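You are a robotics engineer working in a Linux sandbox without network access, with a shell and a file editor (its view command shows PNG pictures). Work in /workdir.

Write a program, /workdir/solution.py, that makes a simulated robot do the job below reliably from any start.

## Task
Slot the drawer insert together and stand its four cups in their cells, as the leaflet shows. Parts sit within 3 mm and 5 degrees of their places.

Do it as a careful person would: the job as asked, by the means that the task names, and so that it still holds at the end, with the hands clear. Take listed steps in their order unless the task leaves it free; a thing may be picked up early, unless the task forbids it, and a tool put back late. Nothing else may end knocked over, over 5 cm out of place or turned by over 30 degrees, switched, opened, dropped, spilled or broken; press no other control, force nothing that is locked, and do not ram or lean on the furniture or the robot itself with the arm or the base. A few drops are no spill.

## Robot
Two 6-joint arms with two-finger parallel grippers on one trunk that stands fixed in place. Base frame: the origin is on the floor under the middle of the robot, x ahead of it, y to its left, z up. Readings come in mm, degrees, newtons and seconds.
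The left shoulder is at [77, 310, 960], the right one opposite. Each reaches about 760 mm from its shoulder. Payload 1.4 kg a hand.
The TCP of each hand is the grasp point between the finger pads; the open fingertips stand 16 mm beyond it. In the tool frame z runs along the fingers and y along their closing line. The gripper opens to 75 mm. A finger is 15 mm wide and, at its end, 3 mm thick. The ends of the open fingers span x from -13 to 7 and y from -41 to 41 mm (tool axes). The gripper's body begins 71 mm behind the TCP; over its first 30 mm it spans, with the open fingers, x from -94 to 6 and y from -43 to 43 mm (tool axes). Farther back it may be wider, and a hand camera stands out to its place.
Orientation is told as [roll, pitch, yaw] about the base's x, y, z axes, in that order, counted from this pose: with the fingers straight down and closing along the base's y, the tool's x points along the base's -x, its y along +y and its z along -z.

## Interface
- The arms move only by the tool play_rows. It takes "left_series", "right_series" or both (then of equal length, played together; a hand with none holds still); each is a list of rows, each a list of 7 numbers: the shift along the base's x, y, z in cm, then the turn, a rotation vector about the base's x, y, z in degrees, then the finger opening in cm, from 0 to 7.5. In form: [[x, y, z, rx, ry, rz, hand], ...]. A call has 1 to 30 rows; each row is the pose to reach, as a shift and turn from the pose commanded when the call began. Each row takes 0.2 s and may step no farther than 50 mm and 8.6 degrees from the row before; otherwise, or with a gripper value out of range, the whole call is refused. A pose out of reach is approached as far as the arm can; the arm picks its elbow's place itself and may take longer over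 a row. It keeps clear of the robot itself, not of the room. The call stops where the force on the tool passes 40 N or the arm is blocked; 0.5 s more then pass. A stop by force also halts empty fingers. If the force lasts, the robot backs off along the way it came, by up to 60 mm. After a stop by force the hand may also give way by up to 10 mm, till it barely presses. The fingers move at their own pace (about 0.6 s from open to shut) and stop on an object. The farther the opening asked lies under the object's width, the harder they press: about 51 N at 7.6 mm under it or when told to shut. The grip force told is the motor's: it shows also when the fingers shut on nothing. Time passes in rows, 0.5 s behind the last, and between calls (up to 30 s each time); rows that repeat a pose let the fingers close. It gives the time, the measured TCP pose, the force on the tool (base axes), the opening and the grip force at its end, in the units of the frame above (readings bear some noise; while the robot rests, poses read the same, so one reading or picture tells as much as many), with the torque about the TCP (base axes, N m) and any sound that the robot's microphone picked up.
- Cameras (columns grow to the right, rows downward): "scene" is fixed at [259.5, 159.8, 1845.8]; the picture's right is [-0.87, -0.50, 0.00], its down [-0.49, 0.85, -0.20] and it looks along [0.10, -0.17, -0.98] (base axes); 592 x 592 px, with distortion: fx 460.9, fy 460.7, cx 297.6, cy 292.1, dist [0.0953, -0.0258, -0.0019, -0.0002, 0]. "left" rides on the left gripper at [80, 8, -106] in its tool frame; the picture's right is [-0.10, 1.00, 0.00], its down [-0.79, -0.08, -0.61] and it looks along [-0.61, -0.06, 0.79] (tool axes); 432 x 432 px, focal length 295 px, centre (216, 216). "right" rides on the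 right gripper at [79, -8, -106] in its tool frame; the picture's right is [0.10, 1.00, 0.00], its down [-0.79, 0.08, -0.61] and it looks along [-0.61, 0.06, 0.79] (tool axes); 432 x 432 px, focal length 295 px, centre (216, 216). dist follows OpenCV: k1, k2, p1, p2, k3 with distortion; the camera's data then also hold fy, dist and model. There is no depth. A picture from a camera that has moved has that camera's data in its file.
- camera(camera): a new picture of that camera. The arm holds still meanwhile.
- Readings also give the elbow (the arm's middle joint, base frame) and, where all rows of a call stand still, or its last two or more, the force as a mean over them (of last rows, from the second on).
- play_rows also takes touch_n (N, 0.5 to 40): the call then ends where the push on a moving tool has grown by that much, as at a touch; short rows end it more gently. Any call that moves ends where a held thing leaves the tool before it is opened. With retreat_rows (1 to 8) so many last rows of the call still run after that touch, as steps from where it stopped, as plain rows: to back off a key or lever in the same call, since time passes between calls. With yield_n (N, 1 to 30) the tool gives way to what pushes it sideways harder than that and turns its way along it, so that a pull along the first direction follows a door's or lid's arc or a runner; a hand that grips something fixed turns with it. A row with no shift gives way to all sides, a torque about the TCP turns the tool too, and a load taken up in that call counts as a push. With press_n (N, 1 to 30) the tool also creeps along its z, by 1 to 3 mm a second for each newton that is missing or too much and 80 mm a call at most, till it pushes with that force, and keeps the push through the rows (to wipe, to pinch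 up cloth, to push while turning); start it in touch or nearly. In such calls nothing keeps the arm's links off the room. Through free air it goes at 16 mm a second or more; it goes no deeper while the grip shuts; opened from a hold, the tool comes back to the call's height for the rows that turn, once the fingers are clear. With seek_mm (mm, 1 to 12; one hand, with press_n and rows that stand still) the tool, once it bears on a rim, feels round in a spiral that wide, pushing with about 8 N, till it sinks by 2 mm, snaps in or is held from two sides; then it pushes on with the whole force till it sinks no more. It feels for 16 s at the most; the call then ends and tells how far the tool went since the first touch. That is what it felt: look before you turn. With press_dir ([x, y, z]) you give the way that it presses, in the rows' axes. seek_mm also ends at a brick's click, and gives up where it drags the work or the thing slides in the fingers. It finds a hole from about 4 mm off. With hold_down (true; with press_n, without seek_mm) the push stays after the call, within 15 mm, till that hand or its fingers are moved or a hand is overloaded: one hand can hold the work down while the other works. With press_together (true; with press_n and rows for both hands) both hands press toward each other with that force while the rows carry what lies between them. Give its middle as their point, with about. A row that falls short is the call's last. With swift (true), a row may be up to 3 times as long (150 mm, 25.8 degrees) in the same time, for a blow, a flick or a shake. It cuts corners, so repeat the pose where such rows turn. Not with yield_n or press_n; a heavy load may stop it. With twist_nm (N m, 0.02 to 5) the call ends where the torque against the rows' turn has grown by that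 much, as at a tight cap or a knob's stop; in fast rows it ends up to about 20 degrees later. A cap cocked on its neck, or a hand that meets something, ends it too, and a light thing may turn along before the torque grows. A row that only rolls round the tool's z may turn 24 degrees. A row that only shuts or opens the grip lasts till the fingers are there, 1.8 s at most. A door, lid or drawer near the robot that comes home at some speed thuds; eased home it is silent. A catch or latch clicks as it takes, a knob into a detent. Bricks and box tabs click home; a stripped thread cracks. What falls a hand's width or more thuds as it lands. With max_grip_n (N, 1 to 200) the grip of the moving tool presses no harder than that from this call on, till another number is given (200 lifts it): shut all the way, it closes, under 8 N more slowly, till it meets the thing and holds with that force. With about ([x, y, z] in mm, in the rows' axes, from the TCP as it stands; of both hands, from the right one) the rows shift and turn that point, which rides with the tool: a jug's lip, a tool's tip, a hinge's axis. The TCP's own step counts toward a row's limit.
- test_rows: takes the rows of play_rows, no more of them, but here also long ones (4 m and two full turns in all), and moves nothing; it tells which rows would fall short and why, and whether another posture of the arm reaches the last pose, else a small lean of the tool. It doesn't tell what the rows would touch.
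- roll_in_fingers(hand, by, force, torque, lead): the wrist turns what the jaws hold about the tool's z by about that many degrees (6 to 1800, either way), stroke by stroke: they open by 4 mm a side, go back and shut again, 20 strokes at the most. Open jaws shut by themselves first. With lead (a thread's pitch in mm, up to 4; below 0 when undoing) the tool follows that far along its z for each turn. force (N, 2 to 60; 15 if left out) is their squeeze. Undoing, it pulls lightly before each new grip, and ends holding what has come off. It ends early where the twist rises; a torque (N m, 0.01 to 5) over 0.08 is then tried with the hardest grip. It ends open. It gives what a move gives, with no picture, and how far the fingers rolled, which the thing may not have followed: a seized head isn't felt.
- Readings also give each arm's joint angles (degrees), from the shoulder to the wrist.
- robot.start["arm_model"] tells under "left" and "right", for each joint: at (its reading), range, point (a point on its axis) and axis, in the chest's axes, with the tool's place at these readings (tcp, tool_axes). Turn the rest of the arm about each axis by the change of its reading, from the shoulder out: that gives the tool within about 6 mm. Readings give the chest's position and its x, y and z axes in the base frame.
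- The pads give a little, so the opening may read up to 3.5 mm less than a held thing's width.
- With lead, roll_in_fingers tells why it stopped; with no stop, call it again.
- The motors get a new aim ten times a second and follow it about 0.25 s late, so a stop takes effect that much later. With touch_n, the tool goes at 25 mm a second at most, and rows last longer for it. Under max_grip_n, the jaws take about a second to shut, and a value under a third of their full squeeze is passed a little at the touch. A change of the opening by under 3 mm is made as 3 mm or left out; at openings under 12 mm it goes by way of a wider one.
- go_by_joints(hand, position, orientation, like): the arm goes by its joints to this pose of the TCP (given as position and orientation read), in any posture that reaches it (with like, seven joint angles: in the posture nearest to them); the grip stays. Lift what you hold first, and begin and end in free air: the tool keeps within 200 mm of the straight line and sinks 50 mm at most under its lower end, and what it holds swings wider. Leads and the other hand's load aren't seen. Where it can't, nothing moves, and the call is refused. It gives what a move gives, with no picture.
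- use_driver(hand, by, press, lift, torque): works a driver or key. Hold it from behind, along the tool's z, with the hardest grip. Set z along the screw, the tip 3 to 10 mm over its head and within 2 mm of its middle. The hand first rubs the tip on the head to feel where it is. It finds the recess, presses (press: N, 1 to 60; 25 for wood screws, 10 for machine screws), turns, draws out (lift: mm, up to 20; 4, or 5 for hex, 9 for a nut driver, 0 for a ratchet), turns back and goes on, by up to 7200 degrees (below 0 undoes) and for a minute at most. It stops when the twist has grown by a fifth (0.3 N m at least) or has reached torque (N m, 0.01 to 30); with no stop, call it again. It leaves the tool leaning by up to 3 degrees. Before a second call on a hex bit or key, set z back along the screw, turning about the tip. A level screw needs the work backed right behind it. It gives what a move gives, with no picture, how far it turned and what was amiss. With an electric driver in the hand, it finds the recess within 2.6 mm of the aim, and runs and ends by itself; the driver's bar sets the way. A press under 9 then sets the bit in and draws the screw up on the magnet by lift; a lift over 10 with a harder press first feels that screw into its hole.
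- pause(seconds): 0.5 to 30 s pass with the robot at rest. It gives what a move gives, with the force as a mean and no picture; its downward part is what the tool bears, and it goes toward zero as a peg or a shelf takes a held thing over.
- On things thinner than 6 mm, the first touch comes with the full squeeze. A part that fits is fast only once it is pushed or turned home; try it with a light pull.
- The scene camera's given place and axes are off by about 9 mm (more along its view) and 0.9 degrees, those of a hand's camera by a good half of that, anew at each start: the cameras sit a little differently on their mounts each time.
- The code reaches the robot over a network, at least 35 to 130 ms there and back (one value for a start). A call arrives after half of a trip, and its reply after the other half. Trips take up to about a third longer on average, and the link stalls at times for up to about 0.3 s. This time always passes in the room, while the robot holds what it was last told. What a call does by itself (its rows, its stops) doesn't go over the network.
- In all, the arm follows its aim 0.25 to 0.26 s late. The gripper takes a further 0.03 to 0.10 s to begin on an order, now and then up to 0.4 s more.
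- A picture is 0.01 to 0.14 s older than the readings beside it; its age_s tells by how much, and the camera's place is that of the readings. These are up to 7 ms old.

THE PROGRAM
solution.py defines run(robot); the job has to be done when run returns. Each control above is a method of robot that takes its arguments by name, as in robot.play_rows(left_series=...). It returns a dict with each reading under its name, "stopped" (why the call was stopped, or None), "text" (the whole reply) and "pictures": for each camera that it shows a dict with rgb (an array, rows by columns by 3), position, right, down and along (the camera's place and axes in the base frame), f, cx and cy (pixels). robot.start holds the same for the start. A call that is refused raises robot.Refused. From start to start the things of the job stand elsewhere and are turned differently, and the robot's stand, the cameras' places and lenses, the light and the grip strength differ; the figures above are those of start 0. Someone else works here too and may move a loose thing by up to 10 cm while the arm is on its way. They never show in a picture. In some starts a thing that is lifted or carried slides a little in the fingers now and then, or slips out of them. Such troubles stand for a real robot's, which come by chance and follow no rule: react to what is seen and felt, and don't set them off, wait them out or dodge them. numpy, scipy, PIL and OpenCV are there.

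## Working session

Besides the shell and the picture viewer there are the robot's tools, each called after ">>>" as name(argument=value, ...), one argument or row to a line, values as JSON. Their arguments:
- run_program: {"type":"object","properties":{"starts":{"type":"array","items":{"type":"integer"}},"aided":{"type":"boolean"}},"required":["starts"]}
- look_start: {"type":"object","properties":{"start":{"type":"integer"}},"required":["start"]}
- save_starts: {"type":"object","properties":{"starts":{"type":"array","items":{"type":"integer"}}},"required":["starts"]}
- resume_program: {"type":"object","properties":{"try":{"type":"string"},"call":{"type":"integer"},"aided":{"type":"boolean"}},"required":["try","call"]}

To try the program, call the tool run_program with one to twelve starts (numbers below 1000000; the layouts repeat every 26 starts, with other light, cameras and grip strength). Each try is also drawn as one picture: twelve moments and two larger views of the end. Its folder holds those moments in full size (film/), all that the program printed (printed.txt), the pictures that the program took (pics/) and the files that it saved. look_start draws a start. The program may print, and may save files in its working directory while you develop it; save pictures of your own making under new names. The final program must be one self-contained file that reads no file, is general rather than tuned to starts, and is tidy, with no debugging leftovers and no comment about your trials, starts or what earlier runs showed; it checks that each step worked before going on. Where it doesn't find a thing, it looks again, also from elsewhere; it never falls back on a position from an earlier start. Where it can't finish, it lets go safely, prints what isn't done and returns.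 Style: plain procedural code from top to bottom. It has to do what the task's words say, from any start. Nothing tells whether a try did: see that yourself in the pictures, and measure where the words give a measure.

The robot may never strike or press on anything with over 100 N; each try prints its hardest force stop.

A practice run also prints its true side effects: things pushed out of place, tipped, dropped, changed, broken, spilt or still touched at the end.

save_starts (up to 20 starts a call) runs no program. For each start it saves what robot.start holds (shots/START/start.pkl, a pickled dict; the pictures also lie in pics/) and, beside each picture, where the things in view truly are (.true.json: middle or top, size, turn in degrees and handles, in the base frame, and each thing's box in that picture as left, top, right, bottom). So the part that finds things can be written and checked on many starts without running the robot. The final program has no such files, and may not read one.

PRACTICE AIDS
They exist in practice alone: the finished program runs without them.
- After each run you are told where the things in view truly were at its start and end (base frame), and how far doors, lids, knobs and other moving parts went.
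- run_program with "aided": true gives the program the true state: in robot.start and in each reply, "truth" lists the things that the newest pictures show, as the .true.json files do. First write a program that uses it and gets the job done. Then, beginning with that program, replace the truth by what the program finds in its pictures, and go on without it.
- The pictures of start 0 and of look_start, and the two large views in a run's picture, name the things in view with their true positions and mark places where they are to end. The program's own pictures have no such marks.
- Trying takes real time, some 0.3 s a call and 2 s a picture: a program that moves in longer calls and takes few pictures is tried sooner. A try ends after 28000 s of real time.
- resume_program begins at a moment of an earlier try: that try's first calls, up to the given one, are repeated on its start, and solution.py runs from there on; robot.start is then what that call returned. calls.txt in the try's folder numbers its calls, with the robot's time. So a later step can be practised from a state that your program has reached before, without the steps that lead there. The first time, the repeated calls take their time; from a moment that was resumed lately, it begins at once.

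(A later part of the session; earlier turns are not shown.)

View /workdir/runs/043_start368/film.png

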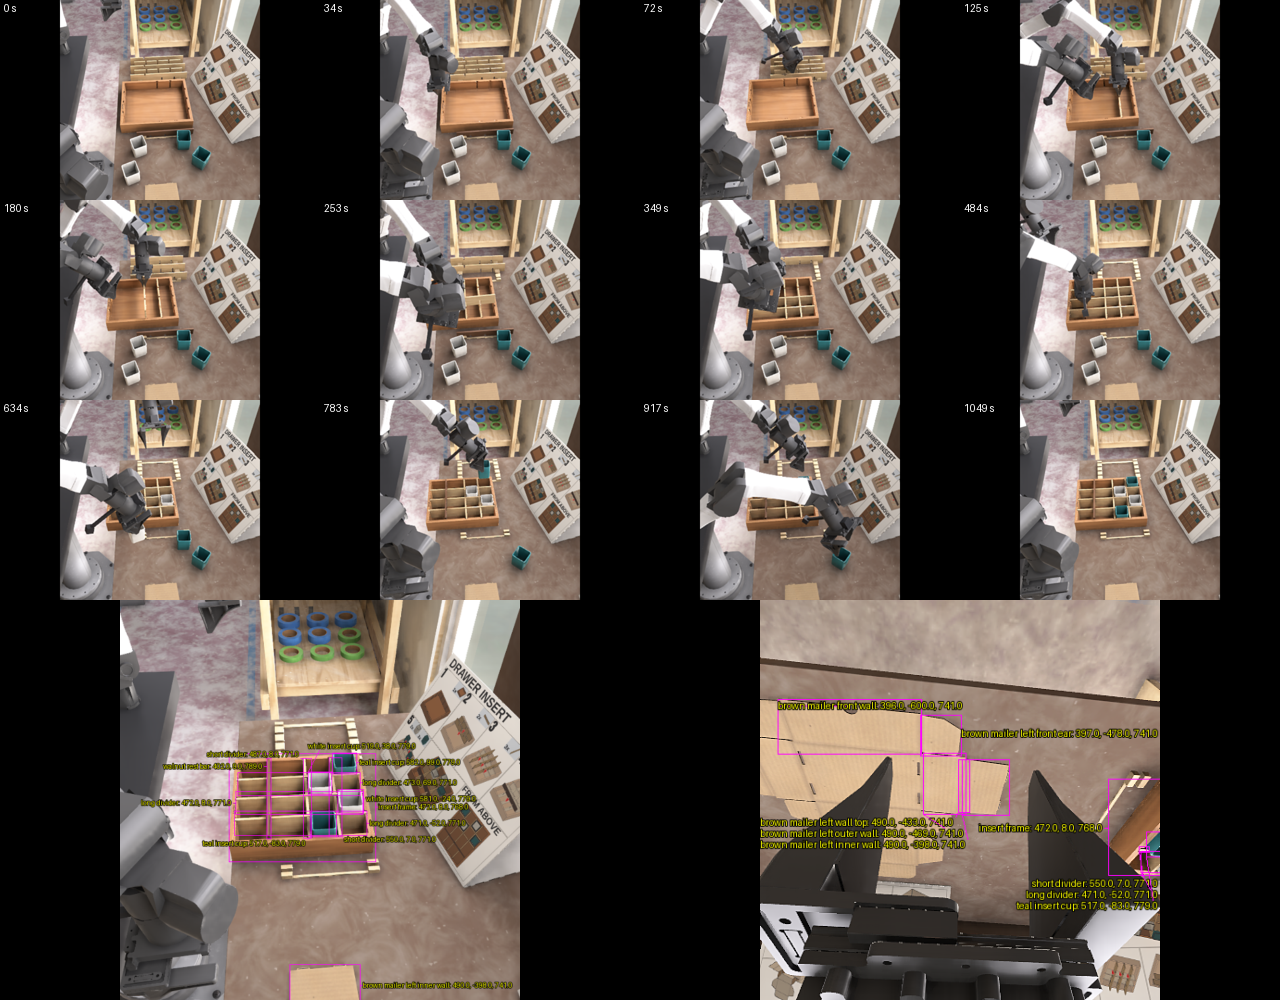

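```bash
cd /workdir && for s in 363 370; do echo == $s; grep -n -B3 -A3 pause runs/043_start$s/calls.txt | cut -c1-200; ls runs/043_start$s runs/043_start$s/film; done; head -5 runs/043_start363/calls.txt | cut -c1-200; cat dev/replay.py | head -60
```

```text
== 363
129-129 205.5 s play_rows
130-130 207.9 s play_rows
131-131 210.4 s play_rows
132:132 212.5 s pause
133-133 215.3 s play_rows
134-134 217.2 s play_rows
135-135 220.6 s play_rows
runs/043_start363:
calls.txt
film
film.png
pics
printed.txt
solution.py

runs/043_start363/film:
00_0s.png
01_35s.png
02_73s.png
03_121s.png
04_173s.png
05_243s.png
06_340s.png
07_472s.png
08_616s.png
09_762s.png
10_896s.png
11_1040s.png
== 370
288-288 444.6 s play_rows
289-289 447.5 s play_rows
290-290 450.0 s play_rows
291:291 452.1 s pause
292-292 454.7 s play_rows
293-293 456.7 s play_rows
294-294 460.2 s play_rows
runs/043_start370:
calls.txt
film
film.png
pics
printed.txt
solution.py

runs/043_start370/film:
00_0s.png
01_35s.png
02_82s.png
03_123s.png
04_177s.png
05_276s.png
06_382s.png
07_592s.png
08_694s.png
09_818s.png
10_1011s.png
11_1127s.png
1 0.1 s camera
2 0.2 s camera
3 0.3 s camera
4 5.5 s play_rows
5 5.5 s camera
"""replay.py run [solution]: rerun a try offline on its recorded replies, drawing the fits to /workdir/pics/r/"""
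import sys,glob,pickle,cv2,os,shutil,importlib.util,numpy as np
class Done(BaseException): pass
def folder(k):
    a,_,b=str(k).partition('_'); return sorted(glob.glob(f'/workdir/runs/{int(a):03d}_start{b or "*"}'))[0]
class Replay:
    Refused=RuntimeError
    def __init__(s,d,upto=10**9):
        s.d=d; start,s.calls=pickle.load(open(d+'/calls.pkl','rb')); s.i=0; s.upto=upto; s.files=dict(zip([i for i,c in enumerate(s.calls,1) if c[2]['pictures']],[f for f in sorted(glob.glob(d+'/pics/*.png'),key=lambda f:int(os.path.basename(f).split('_')[0])) if '/000_' not in f])); s.start=s.fill(start,0)
    def fill(s,rep,i):
        rep=dict(rep); rep['pictures']={c:{**p,'rgb':cv2.imread(s.files[i] if i else f'{s.d}/pics/000_{c}.png')[...,::-1].copy()} for c,p in rep['pictures'].items()}; return rep
    def __getattr__(s,name):
        def call(**kw):
            if s.i>=min(len(s.calls),s.upto): raise Done()
            n,k,rep=s.calls[s.i]; s.i+=1
            if n!=name or k.get('camera')!=kw.get('camera'): print('diverged at',s.i,n,name); raise Done()
            return s.fill(rep,s.i)
        return call
def module(path):
    spec=importlib.util.spec_from_file_location('sol',path); S=importlib.util.module_from_spec(spec); spec.loader.exec_module(S); return S
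def replay(k,path=None,upto=10**9,draw=True):
    d=folder(k); S=module(path or d+'/solution.py'); S.DEV['draw']=draw; S.DEV['replay']=True
    try: S.run(Replay(d,upto))
    except Done: pass
    return S
def dump(S):
    shutil.rmtree('/workdir/pics/r',ignore_errors=True); os.makedirs('/workdir/pics/r')
    for j,(i,c,names,good,jpg) in enumerate(S.DEV['ims']):
        open(f'/workdir/pics/r/{i:03d}_{c}_{j}{"" if good else "_BAD"}.jpg','wb').write(jpg.tobytes())
if __name__=='__main__':
    S=replay(sys.argv[1],sys.argv[2] if len(sys.argv)>2 and sys.argv[2]!='-' else None,int(sys.argv[3]) if len(sys.argv)>3 else 10**9); dump(S)
    open('/workdir/pics/r/log.txt','w').write('\n'.join(S.DEV['log'])+'\n'); print(len(S.DEV['ims']),'fits')
```

```bash
cd /workdir && python3 - <<'E'
import glob,os,cv2,numpy as np
rows=[]
for s,c in ((363,132),(370,291)):
    d=f'runs/043_start{s}'
    calls=[l.split() for l in open(d+'/calls.txt')]
    cams=[int(l[0]) for l in calls if l[-1]=='camera']
    files=[f for f in sorted(glob.glob(d+'/pics/*.png'),key=lambda f:int(os.path.basename(f).split('_')[0])) if '/000_' not in f]
    print(len(cams),len(files))
    m=list(zip(cams,files))
    k=next(i for i,(n,f) in enumerate(m) if n>c)
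    ims=[]
    for n,f in m[k-2:k+3]:
        im=cv2.resize(cv2.imread(f),(340,340)); cv2.putText(im,f'{s} {n} {os.path.basename(f)}',(4,16),0,0.5,(0,255,255),1); ims.append(im)
    rows.append(np.hstack(ims))
cv2.imwrite('pics/slips43.png',np.vstack(rows))
E
```

```text
259 259
261 261
```

View /workdir/pics/slips43.png

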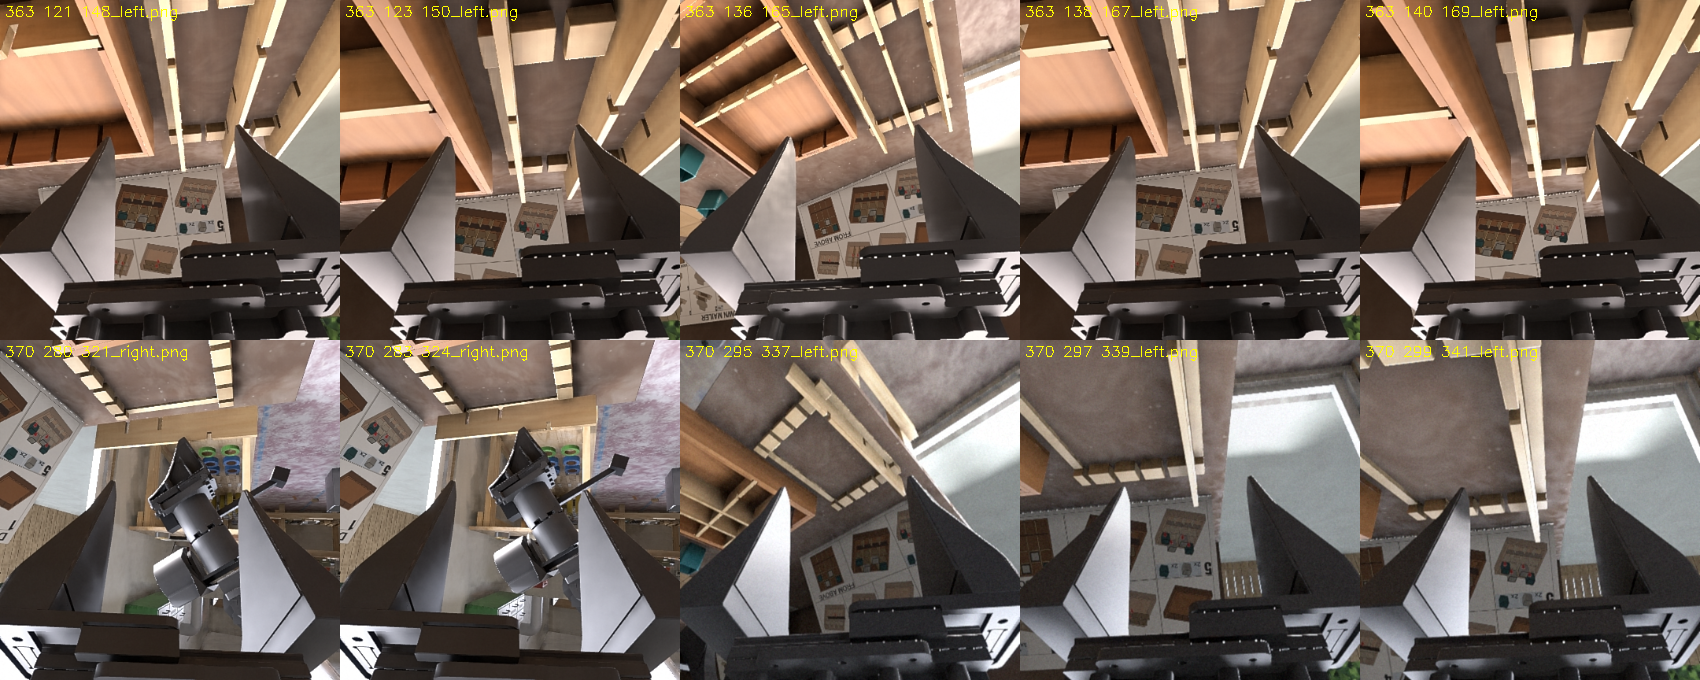

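>>> run_program(
  starts=[374,376,377,378,379,380,381,382,383,384,385,386],
)

```text
start 374: the program ran to its end; ended at 985 s after 591 calls; force stops 0; side effects: none; picture: runs/044_start374/film.png
truly, at the start (base frame, mm): insert frame middle [526.0, 17.0, 768.0], turned -94.0 degrees; short divider middle [525.0, 279.0, 765.0], turned 0.0 degrees; short divider middle [525.0, 211.0, 765.0], turned 0.0 degrees; long divider middle [525.0, 313.0, 765.0], turned 0.0 degrees; long divider middle [525.0, 245.0, 765.0], turned 0.0 degrees; long divider middle [525.0, 177.0, 765.0], turned 0.0 degrees; walnut rest bar middle [525.0, -160.0, 757.0], turned 0.0 degrees; teal insert cup middle [453.0, -218.0, 773.0], turned -94.0 degrees; white insert cup middle [408.0, -305.0, 773.0], turned -80.0 degrees; white insert cup middle [579.0, -231.0, 773.0], turned -148.0 degrees; teal insert cup middle [753.0, -285.0, 773.0], turned -2.0 degrees; brown mailer left front ear middle [397.0, -478.0, 741.0], turned to -0.0 degrees (shut 90.0, open 0.0); brown mailer front wall middle [396.0, -600.0, 741.0], turned to 0.0 degrees (shut 90.0, open 0.0); brown mailer left outer wall middle [490.0, -469.0, 741.0], turned to 0.0 degrees (shut 90.0, open 0.0); brown mailer left wall top middle [490.0, -433.0, 741.0], turned to 0.0 degrees (shut 90.0, open 0.0); brown mailer left inner wall middle [490.0, -398.0, 741.0], turned to 0.0 degrees (shut 90.0, open 0.0)
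truly, at the end (base frame, mm): insert frame middle [501.0, 4.0, 768.0], turned -91.0 degrees; short divider middle [516.0, 4.0, 771.0], turned -91.0 degrees; short divider middle [579.0, 2.0, 771.0], turned -91.0 degrees; long divider middle [503.0, 65.0, 771.0], turned -1.0 degrees; long divider middle [501.0, 4.0, 771.0], turned -1.0 degrees; long divider middle [500.0, -56.0, 771.0], turned -1.0 degrees; walnut rest bar middle [432.0, 6.0, 789.0], turned 88.0 degrees; teal insert cup middle [613.0, 91.0, 779.0], turned -92.0 degrees; white insert cup middle [609.0, -29.0, 779.0], turned -92.0 degrees; white insert cup middle [548.0, 34.0, 779.0], turned 179.0 degrees; teal insert cup middle [548.0, -89.0, 779.0], turned -1.0 degrees; brown mailer left front ear middle [397.0, -478.0, 741.0], turned to -0.0 degrees (shut 90.0, open 0.0); brown mailer front wall middle [396.0, -600.0, 741.0], turned to 0.0 degrees (shut 90.0, open 0.0); brown mailer left wall top middle [490.0, -433.0, 741.0], turned to 0.0 degrees (shut 90.0, open 0.0); brown mailer left outer wall middle [490.0, -469.0, 741.0], turned to 0.0 degrees (shut 90.0, open 0.0); brown mailer left inner wall middle [490.0, -398.0, 741.0], turned to 0.0 degrees (shut 90.0, open 0.0)
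truly, parts that move: brown mailer left front ear turns from 90 (shut) to 0 (open) degrees: -0 at the start, -0 to -0 on the way, -0 at the end; brown mailer front wall turns from 90 (shut) to 0 (open) degrees: 0 at the start, 0 to 0 on the way, 0 at the end; brown mailer left outer wall turns from 90 (shut) to 0 (open) degrees: 0 at the start, 0 to 0 on the way, 0 at the end; brown mailer left wall top turns from 90 (shut) to 0 (open) degrees: 0 at the start, 0 to 0 on the way, 0 at the end; brown mailer left inner wall turns from 90 (shut) to 0 (open) degrees: 0 at the start, 0 to 0 on the way, 0 at the end; brown mailer left back ear turns from 90 (shut) to 0 (open) degrees: 0 at the start, 0 to 0 on the way, 0 at the end; brown mailer left lid wing turns from 90 (shut) to 0 (open) degrees: 0 at the start, 0 to 0 on the way, 0 at the end
Not in place: teal cup 2.

start 376: the program ran to its end; ended at 921 s after 587 calls; force stops 0; side effects: none; picture: runs/044_start376/film.png
truly, at the start (base frame, mm): insert frame middle [508.0, -91.0, 768.0], turned -93.0 degrees; short divider middle [525.0, 179.0, 765.0], turned 0.0 degrees; short divider middle [525.0, 111.0, 765.0], turned 0.0 degrees; long divider middle [525.0, 213.0, 765.0], turned 0.0 degrees; long divider middle [525.0, 145.0, 765.0], turned 0.0 degrees; long divider middle [525.0, 77.0, 765.0], turned 0.0 degrees; walnut rest bar middle [525.0, -260.0, 757.0], turned 0.0 degrees; teal insert cup middle [425.0, -346.0, 773.0], turned 177.0 degrees; white insert cup middle [527.0, -321.0, 773.0], turned 119.0 degrees; white insert cup middle [709.0, -418.0, 773.0], turned 53.0 degrees; teal insert cup middle [695.0, -304.0, 773.0], turned 42.0 degrees; brown mailer left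 front ear middle [397.0, -578.0, 741.0], turned to -0.0 degrees (shut 90.0, open 0.0); brown mailer front wall middle [396.0, -700.0, 741.0], turned to 0.0 degrees (shut 90.0, open 0.0); brown mailer left inner wall middle [490.0, -498.0, 741.0], turned to 0.0 degrees (shut 90.0, open 0.0); brown mailer left wall top middle [490.0, -533.0, 741.0], turned to 0.0 degrees (shut 90.0, open 0.0); brown mailer left outer wall middle [490.0, -569.0, 741.0], turned to 0.0 degrees (shut 90.0, open 0.0)
truly, at the end (base frame, mm): insert frame middle [484.0, -94.0, 768.0], turned -92.0 degrees; short divider middle [499.0, -95.0, 771.0], turned -92.0 degrees; short divider middle [562.0, -96.0, 771.0], turned -92.0 degrees; long divider middle [486.0, -34.0, 771.0], turned -2.0 degrees; long divider middle [484.0, -94.0, 771.0], turned -2.0 degrees; long divider middle [482.0, -155.0, 771.0], turned -2.0 degrees; walnut rest bar middle [414.0, -92.0, 789.0], turned 88.0 degrees; teal insert cup middle [595.0, -6.0, 779.0], turned 178.0 degrees; white insert cup middle [592.0, -128.0, 779.0], turned 89.0 degrees; white insert cup middle [532.0, -64.0, 779.0], turned 88.0 degrees; teal insert cup middle [527.0, -185.0, 779.0], turned -1.0 degrees; brown mailer left front ear middle [397.0, -578.0, 741.0], turned to -0.0 degrees (shut 90.0, open 0.0); brown mailer left inner wall middle [490.0, -498.0, 741.0], turned to 0.0 degrees (shut 90.0, open 0.0); brown mailer left wall top middle [490.0, -533.0, 741.0], turned to 0.0 degrees (shut 90.0, open 0.0); brown mailer left outer wall middle [490.0, -569.0, 741.0], turned to 0.0 degrees (shut 90.0, open 0.0); brown mailer front wall middle [396.0, -700.0, 741.0], turned to 0.0 degrees (shut 90.0, open 0.0)
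truly, parts that move: brown mailer left front ear turns from 90 (shut) to 0 (open) degrees: -0 at the start, -0 to -0 on the way, -0 at the end; brown mailer front wall turns from 90 (shut) to 0 (open) degrees: 0 at the start, 0 to 0 on the way, 0 at the end; brown mailer left inner wall turns from 90 (shut) to 0 (open) degrees: 0 at the start, 0 to 0 on the way, 0 at the end; brown mailer left wall top turns from 90 (shut) to 0 (open) degrees: 0 at the start, 0 to 0 on the way, 0 at the end; brown mailer left outer wall turns from 90 (shut) to 0 (open) degrees: 0 at the start, 0 to 0 on the way, 0 at the end; brown mailer left back ear turns from 90 (shut) to 0 (open) degrees: 0 at the start, 0 to 0 on the way, 0 at the end; brown mailer left lid wing turns from 90 (shut) to 0 (open) degrees: 0 at the start, 0 to 0 on the way, 0 at the end
All dividers, the bar and the cups are in their places.

start 377: the program ran to its end; ended at 1029 s after 635 calls; force stops 0; side effects: none; picture: runs/044_start377/film.png
truly, at the start (base frame, mm): insert frame middle [564.0, 3.0, 768.0], turned -89.0 degrees; short divider middle [525.0, 279.0, 765.0], turned 0.0 degrees; short divider middle [525.0, 211.0, 765.0], turned 0.0 degrees; long divider middle [525.0, 313.0, 765.0], turned 0.0 degrees; long divider middle [525.0, 245.0, 765.0], turned 0.0 degrees; long divider middle [525.0, 177.0, 765.0], turned 0.0 degrees; walnut rest bar middle [525.0, -160.0, 757.0], turned 0.0 degrees; teal insert cup middle [625.0, -246.0, 773.0], turned 96.0 degrees; white insert cup middle [505.0, -262.0, 773.0], turned 91.0 degrees; white insert cup middle [722.0, -318.0, 773.0], turned 51.0 degrees; teal insert cup middle [358.0, -278.0, 773.0], turned -93.0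 degrees; brown mailer left inner wall middle [490.0, -398.0, 741.0], turned to 0.0 degrees (shut 90.0, open 0.0); brown mailer left wall top middle [490.0, -433.0, 741.0], turned to 0.0 degrees (shut 90.0, open 0.0); brown mailer left front ear middle [397.0, -478.0, 741.0], turned to -0.0 degrees (shut 90.0, open 0.0); brown mailer left outer wall middle [490.0, -469.0, 741.0], turned to 0.0 degrees (shut 90.0, open 0.0); brown mailer left back ear middle [583.0, -478.0, 741.0], turned to 0.0 degrees (shut 90.0, open 0.0)
truly, at the end (base frame, mm): insert frame middle [541.0, 4.0, 768.0], turned -92.0 degrees; short divider middle [555.0, 3.0, 771.0], turned -92.0 degrees; short divider middle [619.0, 1.0, 771.0], turned -92.0 degrees; long divider middle [543.0, 64.0, 771.0], turned -2.0 degrees; long divider middle [541.0, 4.0, 771.0], turned -2.0 degrees; long divider middle [538.0, -57.0, 771.0], turned -2.0 degrees; walnut rest bar middle [471.0, 6.0, 789.0], turned 88.0 degrees; teal insert cup middle [584.0, -88.0, 779.0], turned 88.0 degrees; white insert cup middle [649.0, -31.0, 779.0], turned 88.0 degrees; white insert cup middle [590.0, 33.0, 779.0], turned 88.0 degrees; teal insert cup middle [653.0, 89.0, 779.0], turned -2.0 degrees; brown mailer left front ear middle [397.0, -478.0, 741.0], turned to -0.0 degrees (shut 90.0, open 0.0); brown mailer front wall middle [396.0, -600.0, 741.0], turned to 0.0 degrees (shut 90.0, open 0.0); brown mailer left wall top middle [490.0, -433.0, 741.0], turned to 0.0 degrees (shut 90.0, open 0.0); brown mailer left outer wall middle [490.0, -469.0, 741.0], turned to 0.0 degrees (shut 90.0, open 0.0); brown mailer left inner wall middle [490.0, -398.0, 741.0], turned to 0.0 degrees (shut 90.0, open 0.0)
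truly, parts that move: brown mailer left inner wall turns from 90 (shut) to 0 (open) degrees: 0 at the start, 0 to 0 on the way, 0 at the end; brown mailer left wall top turns from 90 (shut) to 0 (open) degrees: 0 at the start, 0 to 0 on the way, 0 at the end; brown mailer left front ear turns from 90 (shut) to 0 (open) degrees: -0 at the start, -0 to -0 on the way, -0 at the end; brown mailer left outer wall turns from 90 (shut) to 0 (open) degrees: 0 at the start, 0 to 0 on the way, 0 at the end; brown mailer left back ear turns from 90 (shut) to 0 (open) degrees: 0 at the start, 0 to 0 on the way, 0 at the end; brown mailer front wall turns from 90 (shut) to 0 (open) degrees: 0 at the start, 0 to 0 on the way, 0 at the end; brown mailer right front ear turns from 90 (shut) to 0 (open) degrees: -0 at the start, -0 to -0 on the way, -0 at the end; brown mailer left lid wing turns from 90 (shut) to 0 (open) degrees: 0 at the start, 0 to 0 on the way, 0 at the end
All dividers, the bar and the cups are in their places.

start 378: the program ran to its end; ended at 1232 s after 778 calls; force stops 0; side effects: none; picture: runs/044_start378/film.png
truly, at the start (base frame, mm): insert frame middle [542.0, 14.0, 768.0], turned -88.0 degrees; short divider middle [525.0, 279.0, 765.0], turned 0.0 degrees; short divider middle [525.0, 211.0, 765.0], turned 0.0 degrees; long divider middle [525.0, 313.0, 765.0], turned 0.0 degrees; long divider middle [525.0, 245.0, 765.0], turned 0.0 degrees; long divider middle [525.0, 177.0, 765.0], turned 0.0 degrees; walnut rest bar middle [525.0, -160.0, 757.0], turned 0.0 degrees; teal insert cup middle [622.0, -235.0, 773.0], turned 170.0 degrees; white insert cup middle [367.0, -270.0, 773.0], turned 43.0 degrees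; white insert cup middle [766.0, -219.0, 773.0], turned 159.0 degrees; teal insert cup middle [532.0, -265.0, 773.0], turned -32.0 degrees; brown mailer left inner wall middle [490.0, -398.0, 741.0], turned to 0.0 degrees (shut 90.0, open 0.0); brown mailer left front ear middle [397.0, -478.0, 741.0], turned to -0.0 degrees (shut 90.0, open 0.0); brown mailer left wall top middle [490.0, -433.0, 741.0], turned to 0.0 degrees (shut 90.0, open 0.0)
truly, at the end (base frame, mm): insert frame middle [517.0, 7.0, 768.0], turned -90.0 degrees; short divider middle [533.0, 7.0, 771.0], turned -90.0 degrees; short divider middle [596.0, 7.0, 771.0], turned -90.0 degrees; long divider middle [518.0, 67.0, 771.0], turned 0.0 degrees; long divider middle [518.0, 7.0, 771.0], turned 0.0 degrees; long divider middle [518.0, -54.0, 771.0], turned 0.0 degrees; walnut rest bar middle [448.0, 7.0, 789.0], turned 90.0 degrees; teal insert cup middle [563.0, -85.0, 779.0], turned 179.0 degrees; white insert cup middle [626.0, -24.0, 779.0], turned 0.0 degrees; white insert cup middle [563.0, 36.0, 779.0], turned 179.0 degrees; teal insert cup middle [628.0, 97.0, 779.0], turned 0.0 degrees; brown mailer left front ear middle [397.0, -478.0, 741.0], turned to -0.0 degrees (shut 90.0, open 0.0); brown mailer front wall middle [396.0, -600.0, 741.0], turned to 0.0 degrees (shut 90.0, open 0.0); brown mailer left wall top middle [490.0, -433.0, 741.0], turned to 0.0 degrees (shut 90.0, open 0.0); brown mailer left outer wall middle [490.0, -469.0, 741.0], turned to 0.0 degrees (shut 90.0, open 0.0); brown mailer left inner wall middle [490.0, -398.0, 741.0], turned to 0.0 degrees (shut 90.0, open 0.0)
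truly, parts that move: brown mailer left inner wall turns from 90 (shut) to 0 (open) degrees: 0 at the start, 0 to 0 on the way, 0 at the end; brown mailer left front ear turns from 90 (shut) to 0 (open) degrees: -0 at the start, -0 to -0 on the way, -0 at the end; brown mailer left wall top turns from 90 (shut) to 0 (open) degrees: 0 at the start, 0 to 0 on the way, 0 at the end; brown mailer left outer wall turns from 90 (shut) to 0 (open) degrees: 0 at the start, 0 to 0 on the way, 0 at the end; brown mailer left back ear turns from 90 (shut) to 0 (open) degrees: 0 at the start, 0 to 0 on the way, 0 at the end; brown mailer front wall turns from 90 (shut) to 0 (open) degrees: 0 at the start, 0 to 0 on the way, 0 at the end; brown mailer left lid wing turns from 90 (shut) to 0 (open) degrees: 0 at the start, 0 to 0 on the way, 0 at the end
All dividers, the bar and the cups are in their places.

start 379: the program ran to its end; ended at 997 s after 618 calls; force stops 0; side effects: none; picture: runs/044_start379/film.png
truly, at the start (base frame, mm): insert frame middle [490.0, 2.0, 768.0], turned -89.0 degrees; short divider middle [525.0, 279.0, 765.0], turned 0.0 degrees; short divider middle [525.0, 211.0, 765.0], turned 0.0 degrees; long divider middle [525.0, 313.0, 765.0], turned 0.0 degrees; long divider middle [525.0, 245.0, 765.0], turned 0.0 degrees; long divider middle [525.0, 177.0, 765.0], turned 0.0 degrees; walnut rest bar middle [525.0, -160.0, 757.0], turned 0.0 degrees; teal insert cup middle [699.0, -321.0, 773.0], turned 91.0 degrees; white insert cup middle [709.0, -219.0, 773.0], turned -13.0 degrees; white insert cup middle [524.0, -225.0, 773.0], turned 97.0 degrees; teal insert cup middle [599.0, -319.0, 773.0], turned 172.0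 degrees; brown mailer left front ear middle [397.0, -478.0, 741.0], turned to -0.0 degrees (shut 90.0, open 0.0); brown mailer front wall middle [396.0, -600.0, 741.0], turned to 0.0 degrees (shut 90.0, open 0.0); brown mailer left outer wall middle [490.0, -469.0, 741.0], turned to 0.0 degrees (shut 90.0, open 0.0); brown mailer left wall top middle [490.0, -433.0, 741.0], turned to 0.0 degrees (shut 90.0, open 0.0); brown mailer left inner wall middle [490.0, -398.0, 741.0], turned to 0.0 degrees (shut 90.0, open 0.0)
truly, at the end (base frame, mm): insert frame middle [466.0, 7.0, 768.0], turned -90.0 degrees; short divider middle [481.0, 7.0, 771.0], turned -90.0 degrees; short divider middle [544.0, 7.0, 771.0], turned -90.0 degrees; long divider middle [466.0, 68.0, 771.0], turned 0.0 degrees; long divider middle [466.0, 7.0, 771.0], turned 0.0 degrees; long divider middle [466.0, -53.0, 771.0], turned 0.0 degrees; walnut rest bar middle [396.0, 8.0, 789.0], turned 90.0 degrees; teal insert cup middle [513.0, -83.0, 779.0], turned 90.0 degrees; white insert cup middle [514.0, 38.0, 779.0], turned 0.0 degrees; white insert cup middle [575.0, -23.0, 779.0], turned 90.0 degrees; teal insert cup middle [575.0, 98.0, 779.0], turned 180.0 degrees; brown mailer left front ear middle [397.0, -478.0, 741.0], turned to -0.0 degrees (shut 90.0, open 0.0); brown mailer front wall middle [396.0, -600.0, 741.0], turned to 0.0 degrees (shut 90.0, open 0.0); brown mailer left wall top middle [490.0, -433.0, 741.0], turned to 0.0 degrees (shut 90.0, open 0.0); brown mailer left outer wall middle [490.0, -469.0, 741.0], turned to 0.0 degrees (shut 90.0, open 0.0); brown mailer left inner wall middle [490.0, -398.0, 741.0], turned to 0.0 degrees (shut 90.0, open 0.0)
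truly, parts that move: brown mailer left front ear turns from 90 (shut) to 0 (open) degrees: -0 at the start, -0 to -0 on the way, -0 at the end; brown mailer front wall turns from 90 (shut) to 0 (open) degrees: 0 at the start, 0 to 0 on the way, 0 at the end; brown mailer left outer wall turns from 90 (shut) to 0 (open) degrees: 0 at the start, 0 to 0 on the way, 0 at the end; brown mailer left wall top turns from 90 (shut) to 0 (open) degrees: 0 at the start, 0 to 0 on the way, 0 at the end; brown mailer left inner wall turns from 90 (shut) to 0 (open) degrees: 0 at the start, 0 to 0 on the way, 0 at the end; brown mailer left back ear turns from 90 (shut) to 0 (open) degrees: 0 at the start, 0 to 0 on the way, 0 at the end; brown mailer left lid wing turns from 90 (shut) to 0 (open) degrees: 0 at the start, 0 to 0 on the way, 0 at the end
All dividers, the bar and the cups are in their places.

start 380: the program ran to its end; ended at 960 s after 565 calls; force stops 0; side effects: none; picture: runs/044_start380/film.png
truly, at the start (base frame, mm): insert frame middle [509.0, -4.0, 768.0], turned -90.0 degrees; short divider middle [525.0, 279.0, 765.0], turned 0.0 degrees; short divider middle [525.0, 211.0, 765.0], turned 0.0 degrees; long divider middle [525.0, 313.0, 765.0], turned 0.0 degrees; long divider middle [525.0, 245.0, 765.0], turned 0.0 degrees; long divider middle [525.0, 177.0, 765.0], turned 0.0 degrees; walnut rest bar middle [525.0, -160.0, 757.0], turned 0.0 degrees; teal insert cup middle [556.0, -244.0, 773.0], turned -170.0 degrees; white insert cup middle [401.0, -217.0, 773.0], turned -109.0 degrees; white insert cup middle [473.0, -299.0, 773.0], turned -80.0 degrees; teal insert cup middle [384.0, -320.0, 773.0], turned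 -159.0 degrees; brown mailer left front ear middle [397.0, -478.0, 741.0], turned to -0.0 degrees (shut 90.0, open 0.0); brown mailer front wall middle [396.0, -600.0, 741.0], turned to 0.0 degrees (shut 90.0, open 0.0); brown mailer left outer wall middle [490.0, -469.0, 741.0], turned to 0.0 degrees (shut 90.0, open 0.0); brown mailer left wall top middle [490.0, -433.0, 741.0], turned to 0.0 degrees (shut 90.0, open 0.0); brown mailer left inner wall middle [490.0, -398.0, 741.0], turned to 0.0 degrees (shut 90.0, open 0.0)
truly, at the end (base frame, mm): insert frame middle [486.0, 7.0, 768.0], turned -91.0 degrees; short divider middle [502.0, 6.0, 771.0], turned -91.0 degrees; short divider middle [564.0, 5.0, 771.0], turned -91.0 degrees; long divider middle [488.0, 67.0, 771.0], turned -1.0 degrees; long divider middle [487.0, 6.0, 771.0], turned -1.0 degrees; long divider middle [485.0, -54.0, 771.0], turned -1.0 degrees; walnut rest bar middle [417.0, 7.0, 789.0], turned 89.0 degrees; teal insert cup middle [530.0, -86.0, 779.0], turned 178.0 degrees; white insert cup middle [594.0, -26.0, 779.0], turned -91.0 degrees; white insert cup middle [533.0, 35.0, 779.0], turned -90.0 degrees; teal insert cup middle [596.0, 94.0, 779.0], turned 179.0 degrees; brown mailer left front ear middle [397.0, -478.0, 741.0], turned to -0.0 degrees (shut 90.0, open 0.0); brown mailer front wall middle [396.0, -600.0, 741.0], turned to 0.0 degrees (shut 90.0, open 0.0); brown mailer left wall top middle [490.0, -433.0, 741.0], turned to 0.0 degrees (shut 90.0, open 0.0); brown mailer left outer wall middle [490.0, -469.0, 741.0], turned to 0.0 degrees (shut 90.0, open 0.0); brown mailer left inner wall middle [490.0, -398.0, 741.0], turned to 0.0 degrees (shut 90.0, open 0.0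)
truly, parts that move: brown mailer left front ear turns from 90 (shut) to 0 (open) degrees: -0 at the start, -0 to -0 on the way, -0 at the end; brown mailer front wall turns from 90 (shut) to 0 (open) degrees: 0 at the start, 0 to 0 on the way, 0 at the end; brown mailer left outer wall turns from 90 (shut) to 0 (open) degrees: 0 at the start, 0 to 0 on the way, 0 at the end; brown mailer left wall top turns from 90 (shut) to 0 (open) degrees: 0 at the start, 0 to 0 on the way, 0 at the end; brown mailer left inner wall turns from 90 (shut) to 0 (open) degrees: 0 at the start, 0 to 0 on the way, 0 at the end; brown mailer left back ear turns from 90 (shut) to 0 (open) degrees: 0 at the start, 0 to 0 on the way, 0 at the end; brown mailer left lid wing turns from 90 (shut) to 0 (open) degrees: 0 at the start, 0 to 0 on the way, 0 at the end
All dividers, the bar and the cups are in their places.

start 381: the program ran to its end; ended at 1045 s after 659 calls; force stops 0; side effects: none; picture: runs/044_start381/film.png
truly, at the start (base frame, mm): insert frame middle [530.0, -74.0, 768.0], turned -91.0 degrees; short divider middle [525.0, 179.0, 765.0], turned 0.0 degrees; short divider middle [525.0, 111.0, 765.0], turned 0.0 degrees; long divider middle [525.0, 213.0, 765.0], turned 0.0 degrees; long divider middle [525.0, 145.0, 765.0], turned 0.0 degrees; long divider middle [525.0, 77.0, 765.0], turned 0.0 degrees; walnut rest bar middle [525.0, -260.0, 757.0], turned 0.0 degrees; teal insert cup middle [691.0, -402.0, 773.0], turned 120.0 degrees; white insert cup middle [407.0, -323.0, 773.0], turned -90.0 degrees; white insert cup middle [660.0, -315.0, 773.0], turned -114.0 degrees; teal insert cup middle [550.0, -339.0, 773.0], turned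 -91.0 degrees; brown mailer left inner wall middle [490.0, -498.0, 741.0], turned to 0.0 degrees (shut 90.0, open 0.0); brown mailer left wall top middle [490.0, -533.0, 741.0], turned to 0.0 degrees (shut 90.0, open 0.0); brown mailer left front ear middle [397.0, -578.0, 741.0], turned to -0.0 degrees (shut 90.0, open 0.0)
truly, at the end (base frame, mm): insert frame middle [508.0, -91.0, 768.0], turned -90.0 degrees; short divider middle [523.0, -91.0, 771.0], turned -90.0 degrees; short divider middle [586.0, -91.0, 771.0], turned -90.0 degrees; long divider middle [508.0, -30.0, 771.0], turned 0.0 degrees; long divider middle [508.0, -91.0, 771.0], turned 0.0 degrees; long divider middle [508.0, -151.0, 771.0], turned 0.0 degrees; walnut rest bar middle [438.0, -91.0, 789.0], turned 90.0 degrees; teal insert cup middle [554.0, -182.0, 779.0], turned 90.0 degrees; white insert cup middle [617.0, -122.0, 779.0], turned -90.0 degrees; white insert cup middle [554.0, -62.0, 779.0], turned -91.0 degrees; teal insert cup middle [617.0, -1.0, 779.0], turned -90.0 degrees; brown mailer left front ear middle [397.0, -578.0, 741.0], turned to -0.0 degrees (shut 90.0, open 0.0); brown mailer left inner wall middle [490.0, -498.0, 741.0], turned to 0.0 degrees (shut 90.0, open 0.0); brown mailer left wall top middle [490.0, -533.0, 741.0], turned to 0.0 degrees (shut 90.0, open 0.0); brown mailer left outer wall middle [490.0, -569.0, 741.0], turned to 0.0 degrees (shut 90.0, open 0.0); brown mailer front wall middle [396.0, -700.0, 741.0], turned to 0.0 degrees (shut 90.0, open 0.0)
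truly, parts that move: brown mailer left inner wall turns from 90 (shut) to 0 (open) degrees: 0 at the start, 0 to 0 on the way, 0 at the end; brown mailer left wall top turns from 90 (shut) to 0 (open) degrees: 0 at the start, 0 to 0 on the way, 0 at the end; brown mailer left front ear turns from 90 (shut) to 0 (open) degrees: -0 at the start, -0 to -0 on the way, -0 at the end; brown mailer left outer wall turns from 90 (shut) to 0 (open) degrees: 0 at the start, 0 to 0 on the way, 0 at the end; brown mailer left back ear turns from 90 (shut) to 0 (open) degrees: 0 at the start, 0 to 0 on the way, 0 at the end; brown mailer front wall turns from 90 (shut) to 0 (open) degrees: 0 at the start, 0 to 0 on the way, 0 at the end; brown mailer left lid wing turns from 90 (shut) to 0 (open) degrees: 0 at the start, 0 to 0 on the way, 0 at the end
All dividers, the bar and the cups are in their places.

start 382: the program ran to its end; ended at 929 s after 566 calls; force stops 0; side effects: none; picture: runs/044_start382/film.png
truly, at the start (base frame, mm): insert frame middle [532.0, -44.0, 768.0], turned -96.0 degrees; short divider middle [525.0, 229.0, 765.0], turned 0.0 degrees; short divider middle [525.0, 161.0, 765.0], turned 0.0 degrees; long divider middle [525.0, 263.0, 765.0], turned 0.0 degrees; long divider middle [525.0, 195.0, 765.0], turned 0.0 degrees; long divider middle [525.0, 127.0, 765.0], turned 0.0 degrees; walnut rest bar middle [525.0, -210.0, 757.0], turned 0.0 degrees; teal insert cup middle [612.0, -389.0, 773.0], turned -93.0 degrees; white insert cup middle [399.0, -266.0, 773.0], turned 133.0 degrees; white insert cup middle [542.0, -284.0, 773.0], turned -88.0 degrees; teal insert cup middle [711.0, -236.0, 773.0], turned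 171.0 degrees; brown mailer left front ear middle [397.0, -528.0, 741.0], turned to -0.0 degrees (shut 90.0, open 0.0); brown mailer front wall middle [396.0, -650.0, 741.0], turned to 0.0 degrees (shut 90.0, open 0.0); brown mailer left wall top middle [490.0, -483.0, 741.0], turned to 0.0 degrees (shut 90.0, open 0.0); brown mailer left outer wall middle [490.0, -519.0, 741.0], turned to 0.0 degrees (shut 90.0, open 0.0); brown mailer left inner wall middle [490.0, -448.0, 741.0], turned to 0.0 degrees (shut 90.0, open 0.0)
truly, at the end (base frame, mm): insert frame middle [509.0, -43.0, 768.0], turned -91.0 degrees; short divider middle [525.0, -44.0, 771.0], turned -91.0 degrees; short divider middle [588.0, -45.0, 771.0], turned -91.0 degrees; long divider middle [511.0, 17.0, 771.0], turned -1.0 degrees; long divider middle [509.0, -43.0, 771.0], turned -1.0 degrees; long divider middle [508.0, -104.0, 771.0], turned -1.0 degrees; walnut rest bar middle [439.0, -42.0, 789.0], turned 89.0 degrees; teal insert cup middle [619.0, 44.0, 779.0], turned -92.0 degrees; white insert cup middle [619.0, -75.0, 779.0], turned 89.0 degrees; white insert cup middle [557.0, -14.0, 779.0], turned -91.0 degrees; teal insert cup middle [553.0, -135.0, 779.0], turned 178.0 degrees; brown mailer left front ear middle [397.0, -528.0, 741.0], turned to -0.0 degrees (shut 90.0, open 0.0); brown mailer left inner wall middle [490.0, -448.0, 741.0], turned to 0.0 degrees (shut 90.0, open 0.0); brown mailer left wall top middle [490.0, -483.0, 741.0], turned to 0.0 degrees (shut 90.0, open 0.0); brown mailer left outer wall middle [490.0, -519.0, 741.0], turned to 0.0 degrees (shut 90.0, open 0.0); brown mailer front wall middle [396.0, -650.0, 741.0], turned to 0.0 degrees (shut 90.0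, open 0.0)
truly, parts that move: brown mailer left front ear turns from 90 (shut) to 0 (open) degrees: -0 at the start, -0 to -0 on the way, -0 at the end; brown mailer front wall turns from 90 (shut) to 0 (open) degrees: 0 at the start, 0 to 0 on the way, 0 at the end; brown mailer left wall top turns from 90 (shut) to 0 (open) degrees: 0 at the start, 0 to 0 on the way, 0 at the end; brown mailer left outer wall turns from 90 (shut) to 0 (open) degrees: 0 at the start, 0 to 0 on the way, 0 at the end; brown mailer left inner wall turns from 90 (shut) to 0 (open) degrees: 0 at the start, 0 to 0 on the way, 0 at the end; brown mailer left back ear turns from 90 (shut) to 0 (open) degrees: 0 at the start, 0 to 0 on the way, 0 at the end; brown mailer left lid wing turns from 90 (shut) to 0 (open) degrees: 0 at the start, 0 to 0 on the way, 0 at the end
All dividers, the bar and the cups are in their places.

start 383: the program ran to its end; ended at 969 s after 604 calls; force stops 0; side effects: none; picture: runs/044_start383/film.png
truly, at the start (base frame, mm): insert frame middle [554.0, 60.0, 768.0], turned -90.0 degrees; short divider middle [525.0, 329.0, 765.0], turned 0.0 degrees; short divider middle [525.0, 261.0, 765.0], turned 0.0 degrees; long divider middle [525.0, 363.0, 765.0], turned 0.0 degrees; long divider middle [525.0, 295.0, 765.0], turned 0.0 degrees; long divider middle [525.0, 227.0, 765.0], turned 0.0 degrees; walnut rest bar middle [525.0, -110.0, 757.0], turned 0.0 degrees; teal insert cup middle [608.0, -193.0, 773.0], turned -122.0 degrees; white insert cup middle [428.0, -237.0, 773.0], turned 33.0 degrees; white insert cup middle [595.0, -279.0, 773.0], turned -5.0 degrees; teal insert cup middle [727.0, -153.0, 773.0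], turned -39.0 degrees; brown mailer left front ear middle [397.0, -428.0, 741.0], turned to -0.0 degrees (shut 90.0, open 0.0); brown mailer front wall middle [396.0, -550.0, 741.0], turned to 0.0 degrees (shut 90.0, open 0.0); brown mailer left outer wall middle [490.0, -419.0, 741.0], turned to 0.0 degrees (shut 90.0, open 0.0); brown mailer left wall top middle [490.0, -383.0, 741.0], turned to 0.0 degrees (shut 90.0, open 0.0); brown mailer left inner wall middle [490.0, -348.0, 741.0], turned to 0.0 degrees (shut 90.0, open 0.0)
truly, at the end (base frame, mm): insert frame middle [529.0, 56.0, 768.0], turned -91.0 degrees; short divider middle [544.0, 56.0, 771.0], turned -91.0 degrees; short divider middle [607.0, 55.0, 771.0], turned -91.0 degrees; long divider middle [530.0, 117.0, 771.0], turned -1.0 degrees; long divider middle [529.0, 56.0, 771.0], turned -1.0 degrees; long divider middle [528.0, -4.0, 771.0], turned -1.0 degrees; walnut rest bar middle [459.0, 57.0, 789.0], turned 89.0 degrees; teal insert cup middle [639.0, 146.0, 779.0], turned 0.0 degrees; white insert cup middle [639.0, 26.0, 779.0], turned -1.0 degrees; white insert cup middle [575.0, 86.0, 779.0], turned -1.0 degrees; teal insert cup middle [576.0, -35.0, 779.0], turned -91.0 degrees; brown mailer left front ear middle [397.0, -428.0, 741.0], turned to -0.0 degrees (shut 90.0, open 0.0); brown mailer front wall middle [396.0, -550.0, 741.0], turned to 0.0 degrees (shut 90.0, open 0.0); brown mailer left outer wall middle [490.0, -419.0, 741.0], turned to 0.0 degrees (shut 90.0, open 0.0); brown mailer left wall top middle [490.0, -383.0, 741.0], turned to 0.0 degrees (shut 90.0, open 0.0); brown mailer left inner wall middle [490.0, -348.0, 741.0], turned to 0.0 degrees (shut 90.0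, open 0.0)
truly, parts that move: brown mailer left front ear turns from 90 (shut) to 0 (open) degrees: -0 at the start, -0 to -0 on the way, -0 at the end; brown mailer front wall turns from 90 (shut) to 0 (open) degrees: 0 at the start, 0 to 0 on the way, 0 at the end; brown mailer left outer wall turns from 90 (shut) to 0 (open) degrees: 0 at the start, 0 to 0 on the way, 0 at the end; brown mailer left wall top turns from 90 (shut) to 0 (open) degrees: 0 at the start, 0 to 0 on the way, 0 at the end; brown mailer left inner wall turns from 90 (shut) to 0 (open) degrees: 0 at the start, 0 to 0 on the way, 0 at the end; brown mailer left back ear turns from 90 (shut) to 0 (open) degrees: 0 at the start, 0 to 0 on the way, 0 at the end; brown mailer left lid wing turns from 90 (shut) to 0 (open) degrees: 0 at the start, 0 to 0 on the way, 0 at the end
All dividers, the bar and the cups are in their places.

start 384: the program ran to its end; ended at 921 s after 569 calls; force stops 0; side effects: none; picture: runs/044_start384/film.png
truly, at the start (base frame, mm): insert frame middle [546.0, 110.0, 768.0], turned -86.0 degrees; short divider middle [525.0, 379.0, 765.0], turned 0.0 degrees; short divider middle [525.0, 311.0, 765.0], turned 0.0 degrees; long divider middle [525.0, 413.0, 765.0], turned 0.0 degrees; long divider middle [525.0, 345.0, 765.0], turned 0.0 degrees; long divider middle [525.0, 277.0, 765.0], turned 0.0 degrees; walnut rest bar middle [525.0, -60.0, 757.0], turned 0.0 degrees; teal insert cup middle [508.0, -128.0, 773.0], turned 22.0 degrees; white insert cup middle [672.0, -233.0, 773.0], turned -23.0 degrees; white insert cup middle [764.0, -72.0, 773.0], turned -24.0 degrees; teal insert cup middle [379.0, -263.0, 773.0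], turned 45.0 degrees; brown mailer front wall middle [396.0, -500.0, 741.0], turned to 0.0 degrees (shut 90.0, open 0.0); brown mailer left front ear middle [397.0, -378.0, 741.0], turned to -0.0 degrees (shut 90.0, open 0.0); brown mailer right front ear middle [397.0, -622.0, 741.0], turned to -0.0 degrees (shut 90.0, open 0.0); brown mailer middle [490.0, -500.0, 741.0], turned -90.0 degrees; brown mailer left outer wall middle [490.0, -369.0, 741.0], turned to 0.0 degrees (shut 90.0, open 0.0)
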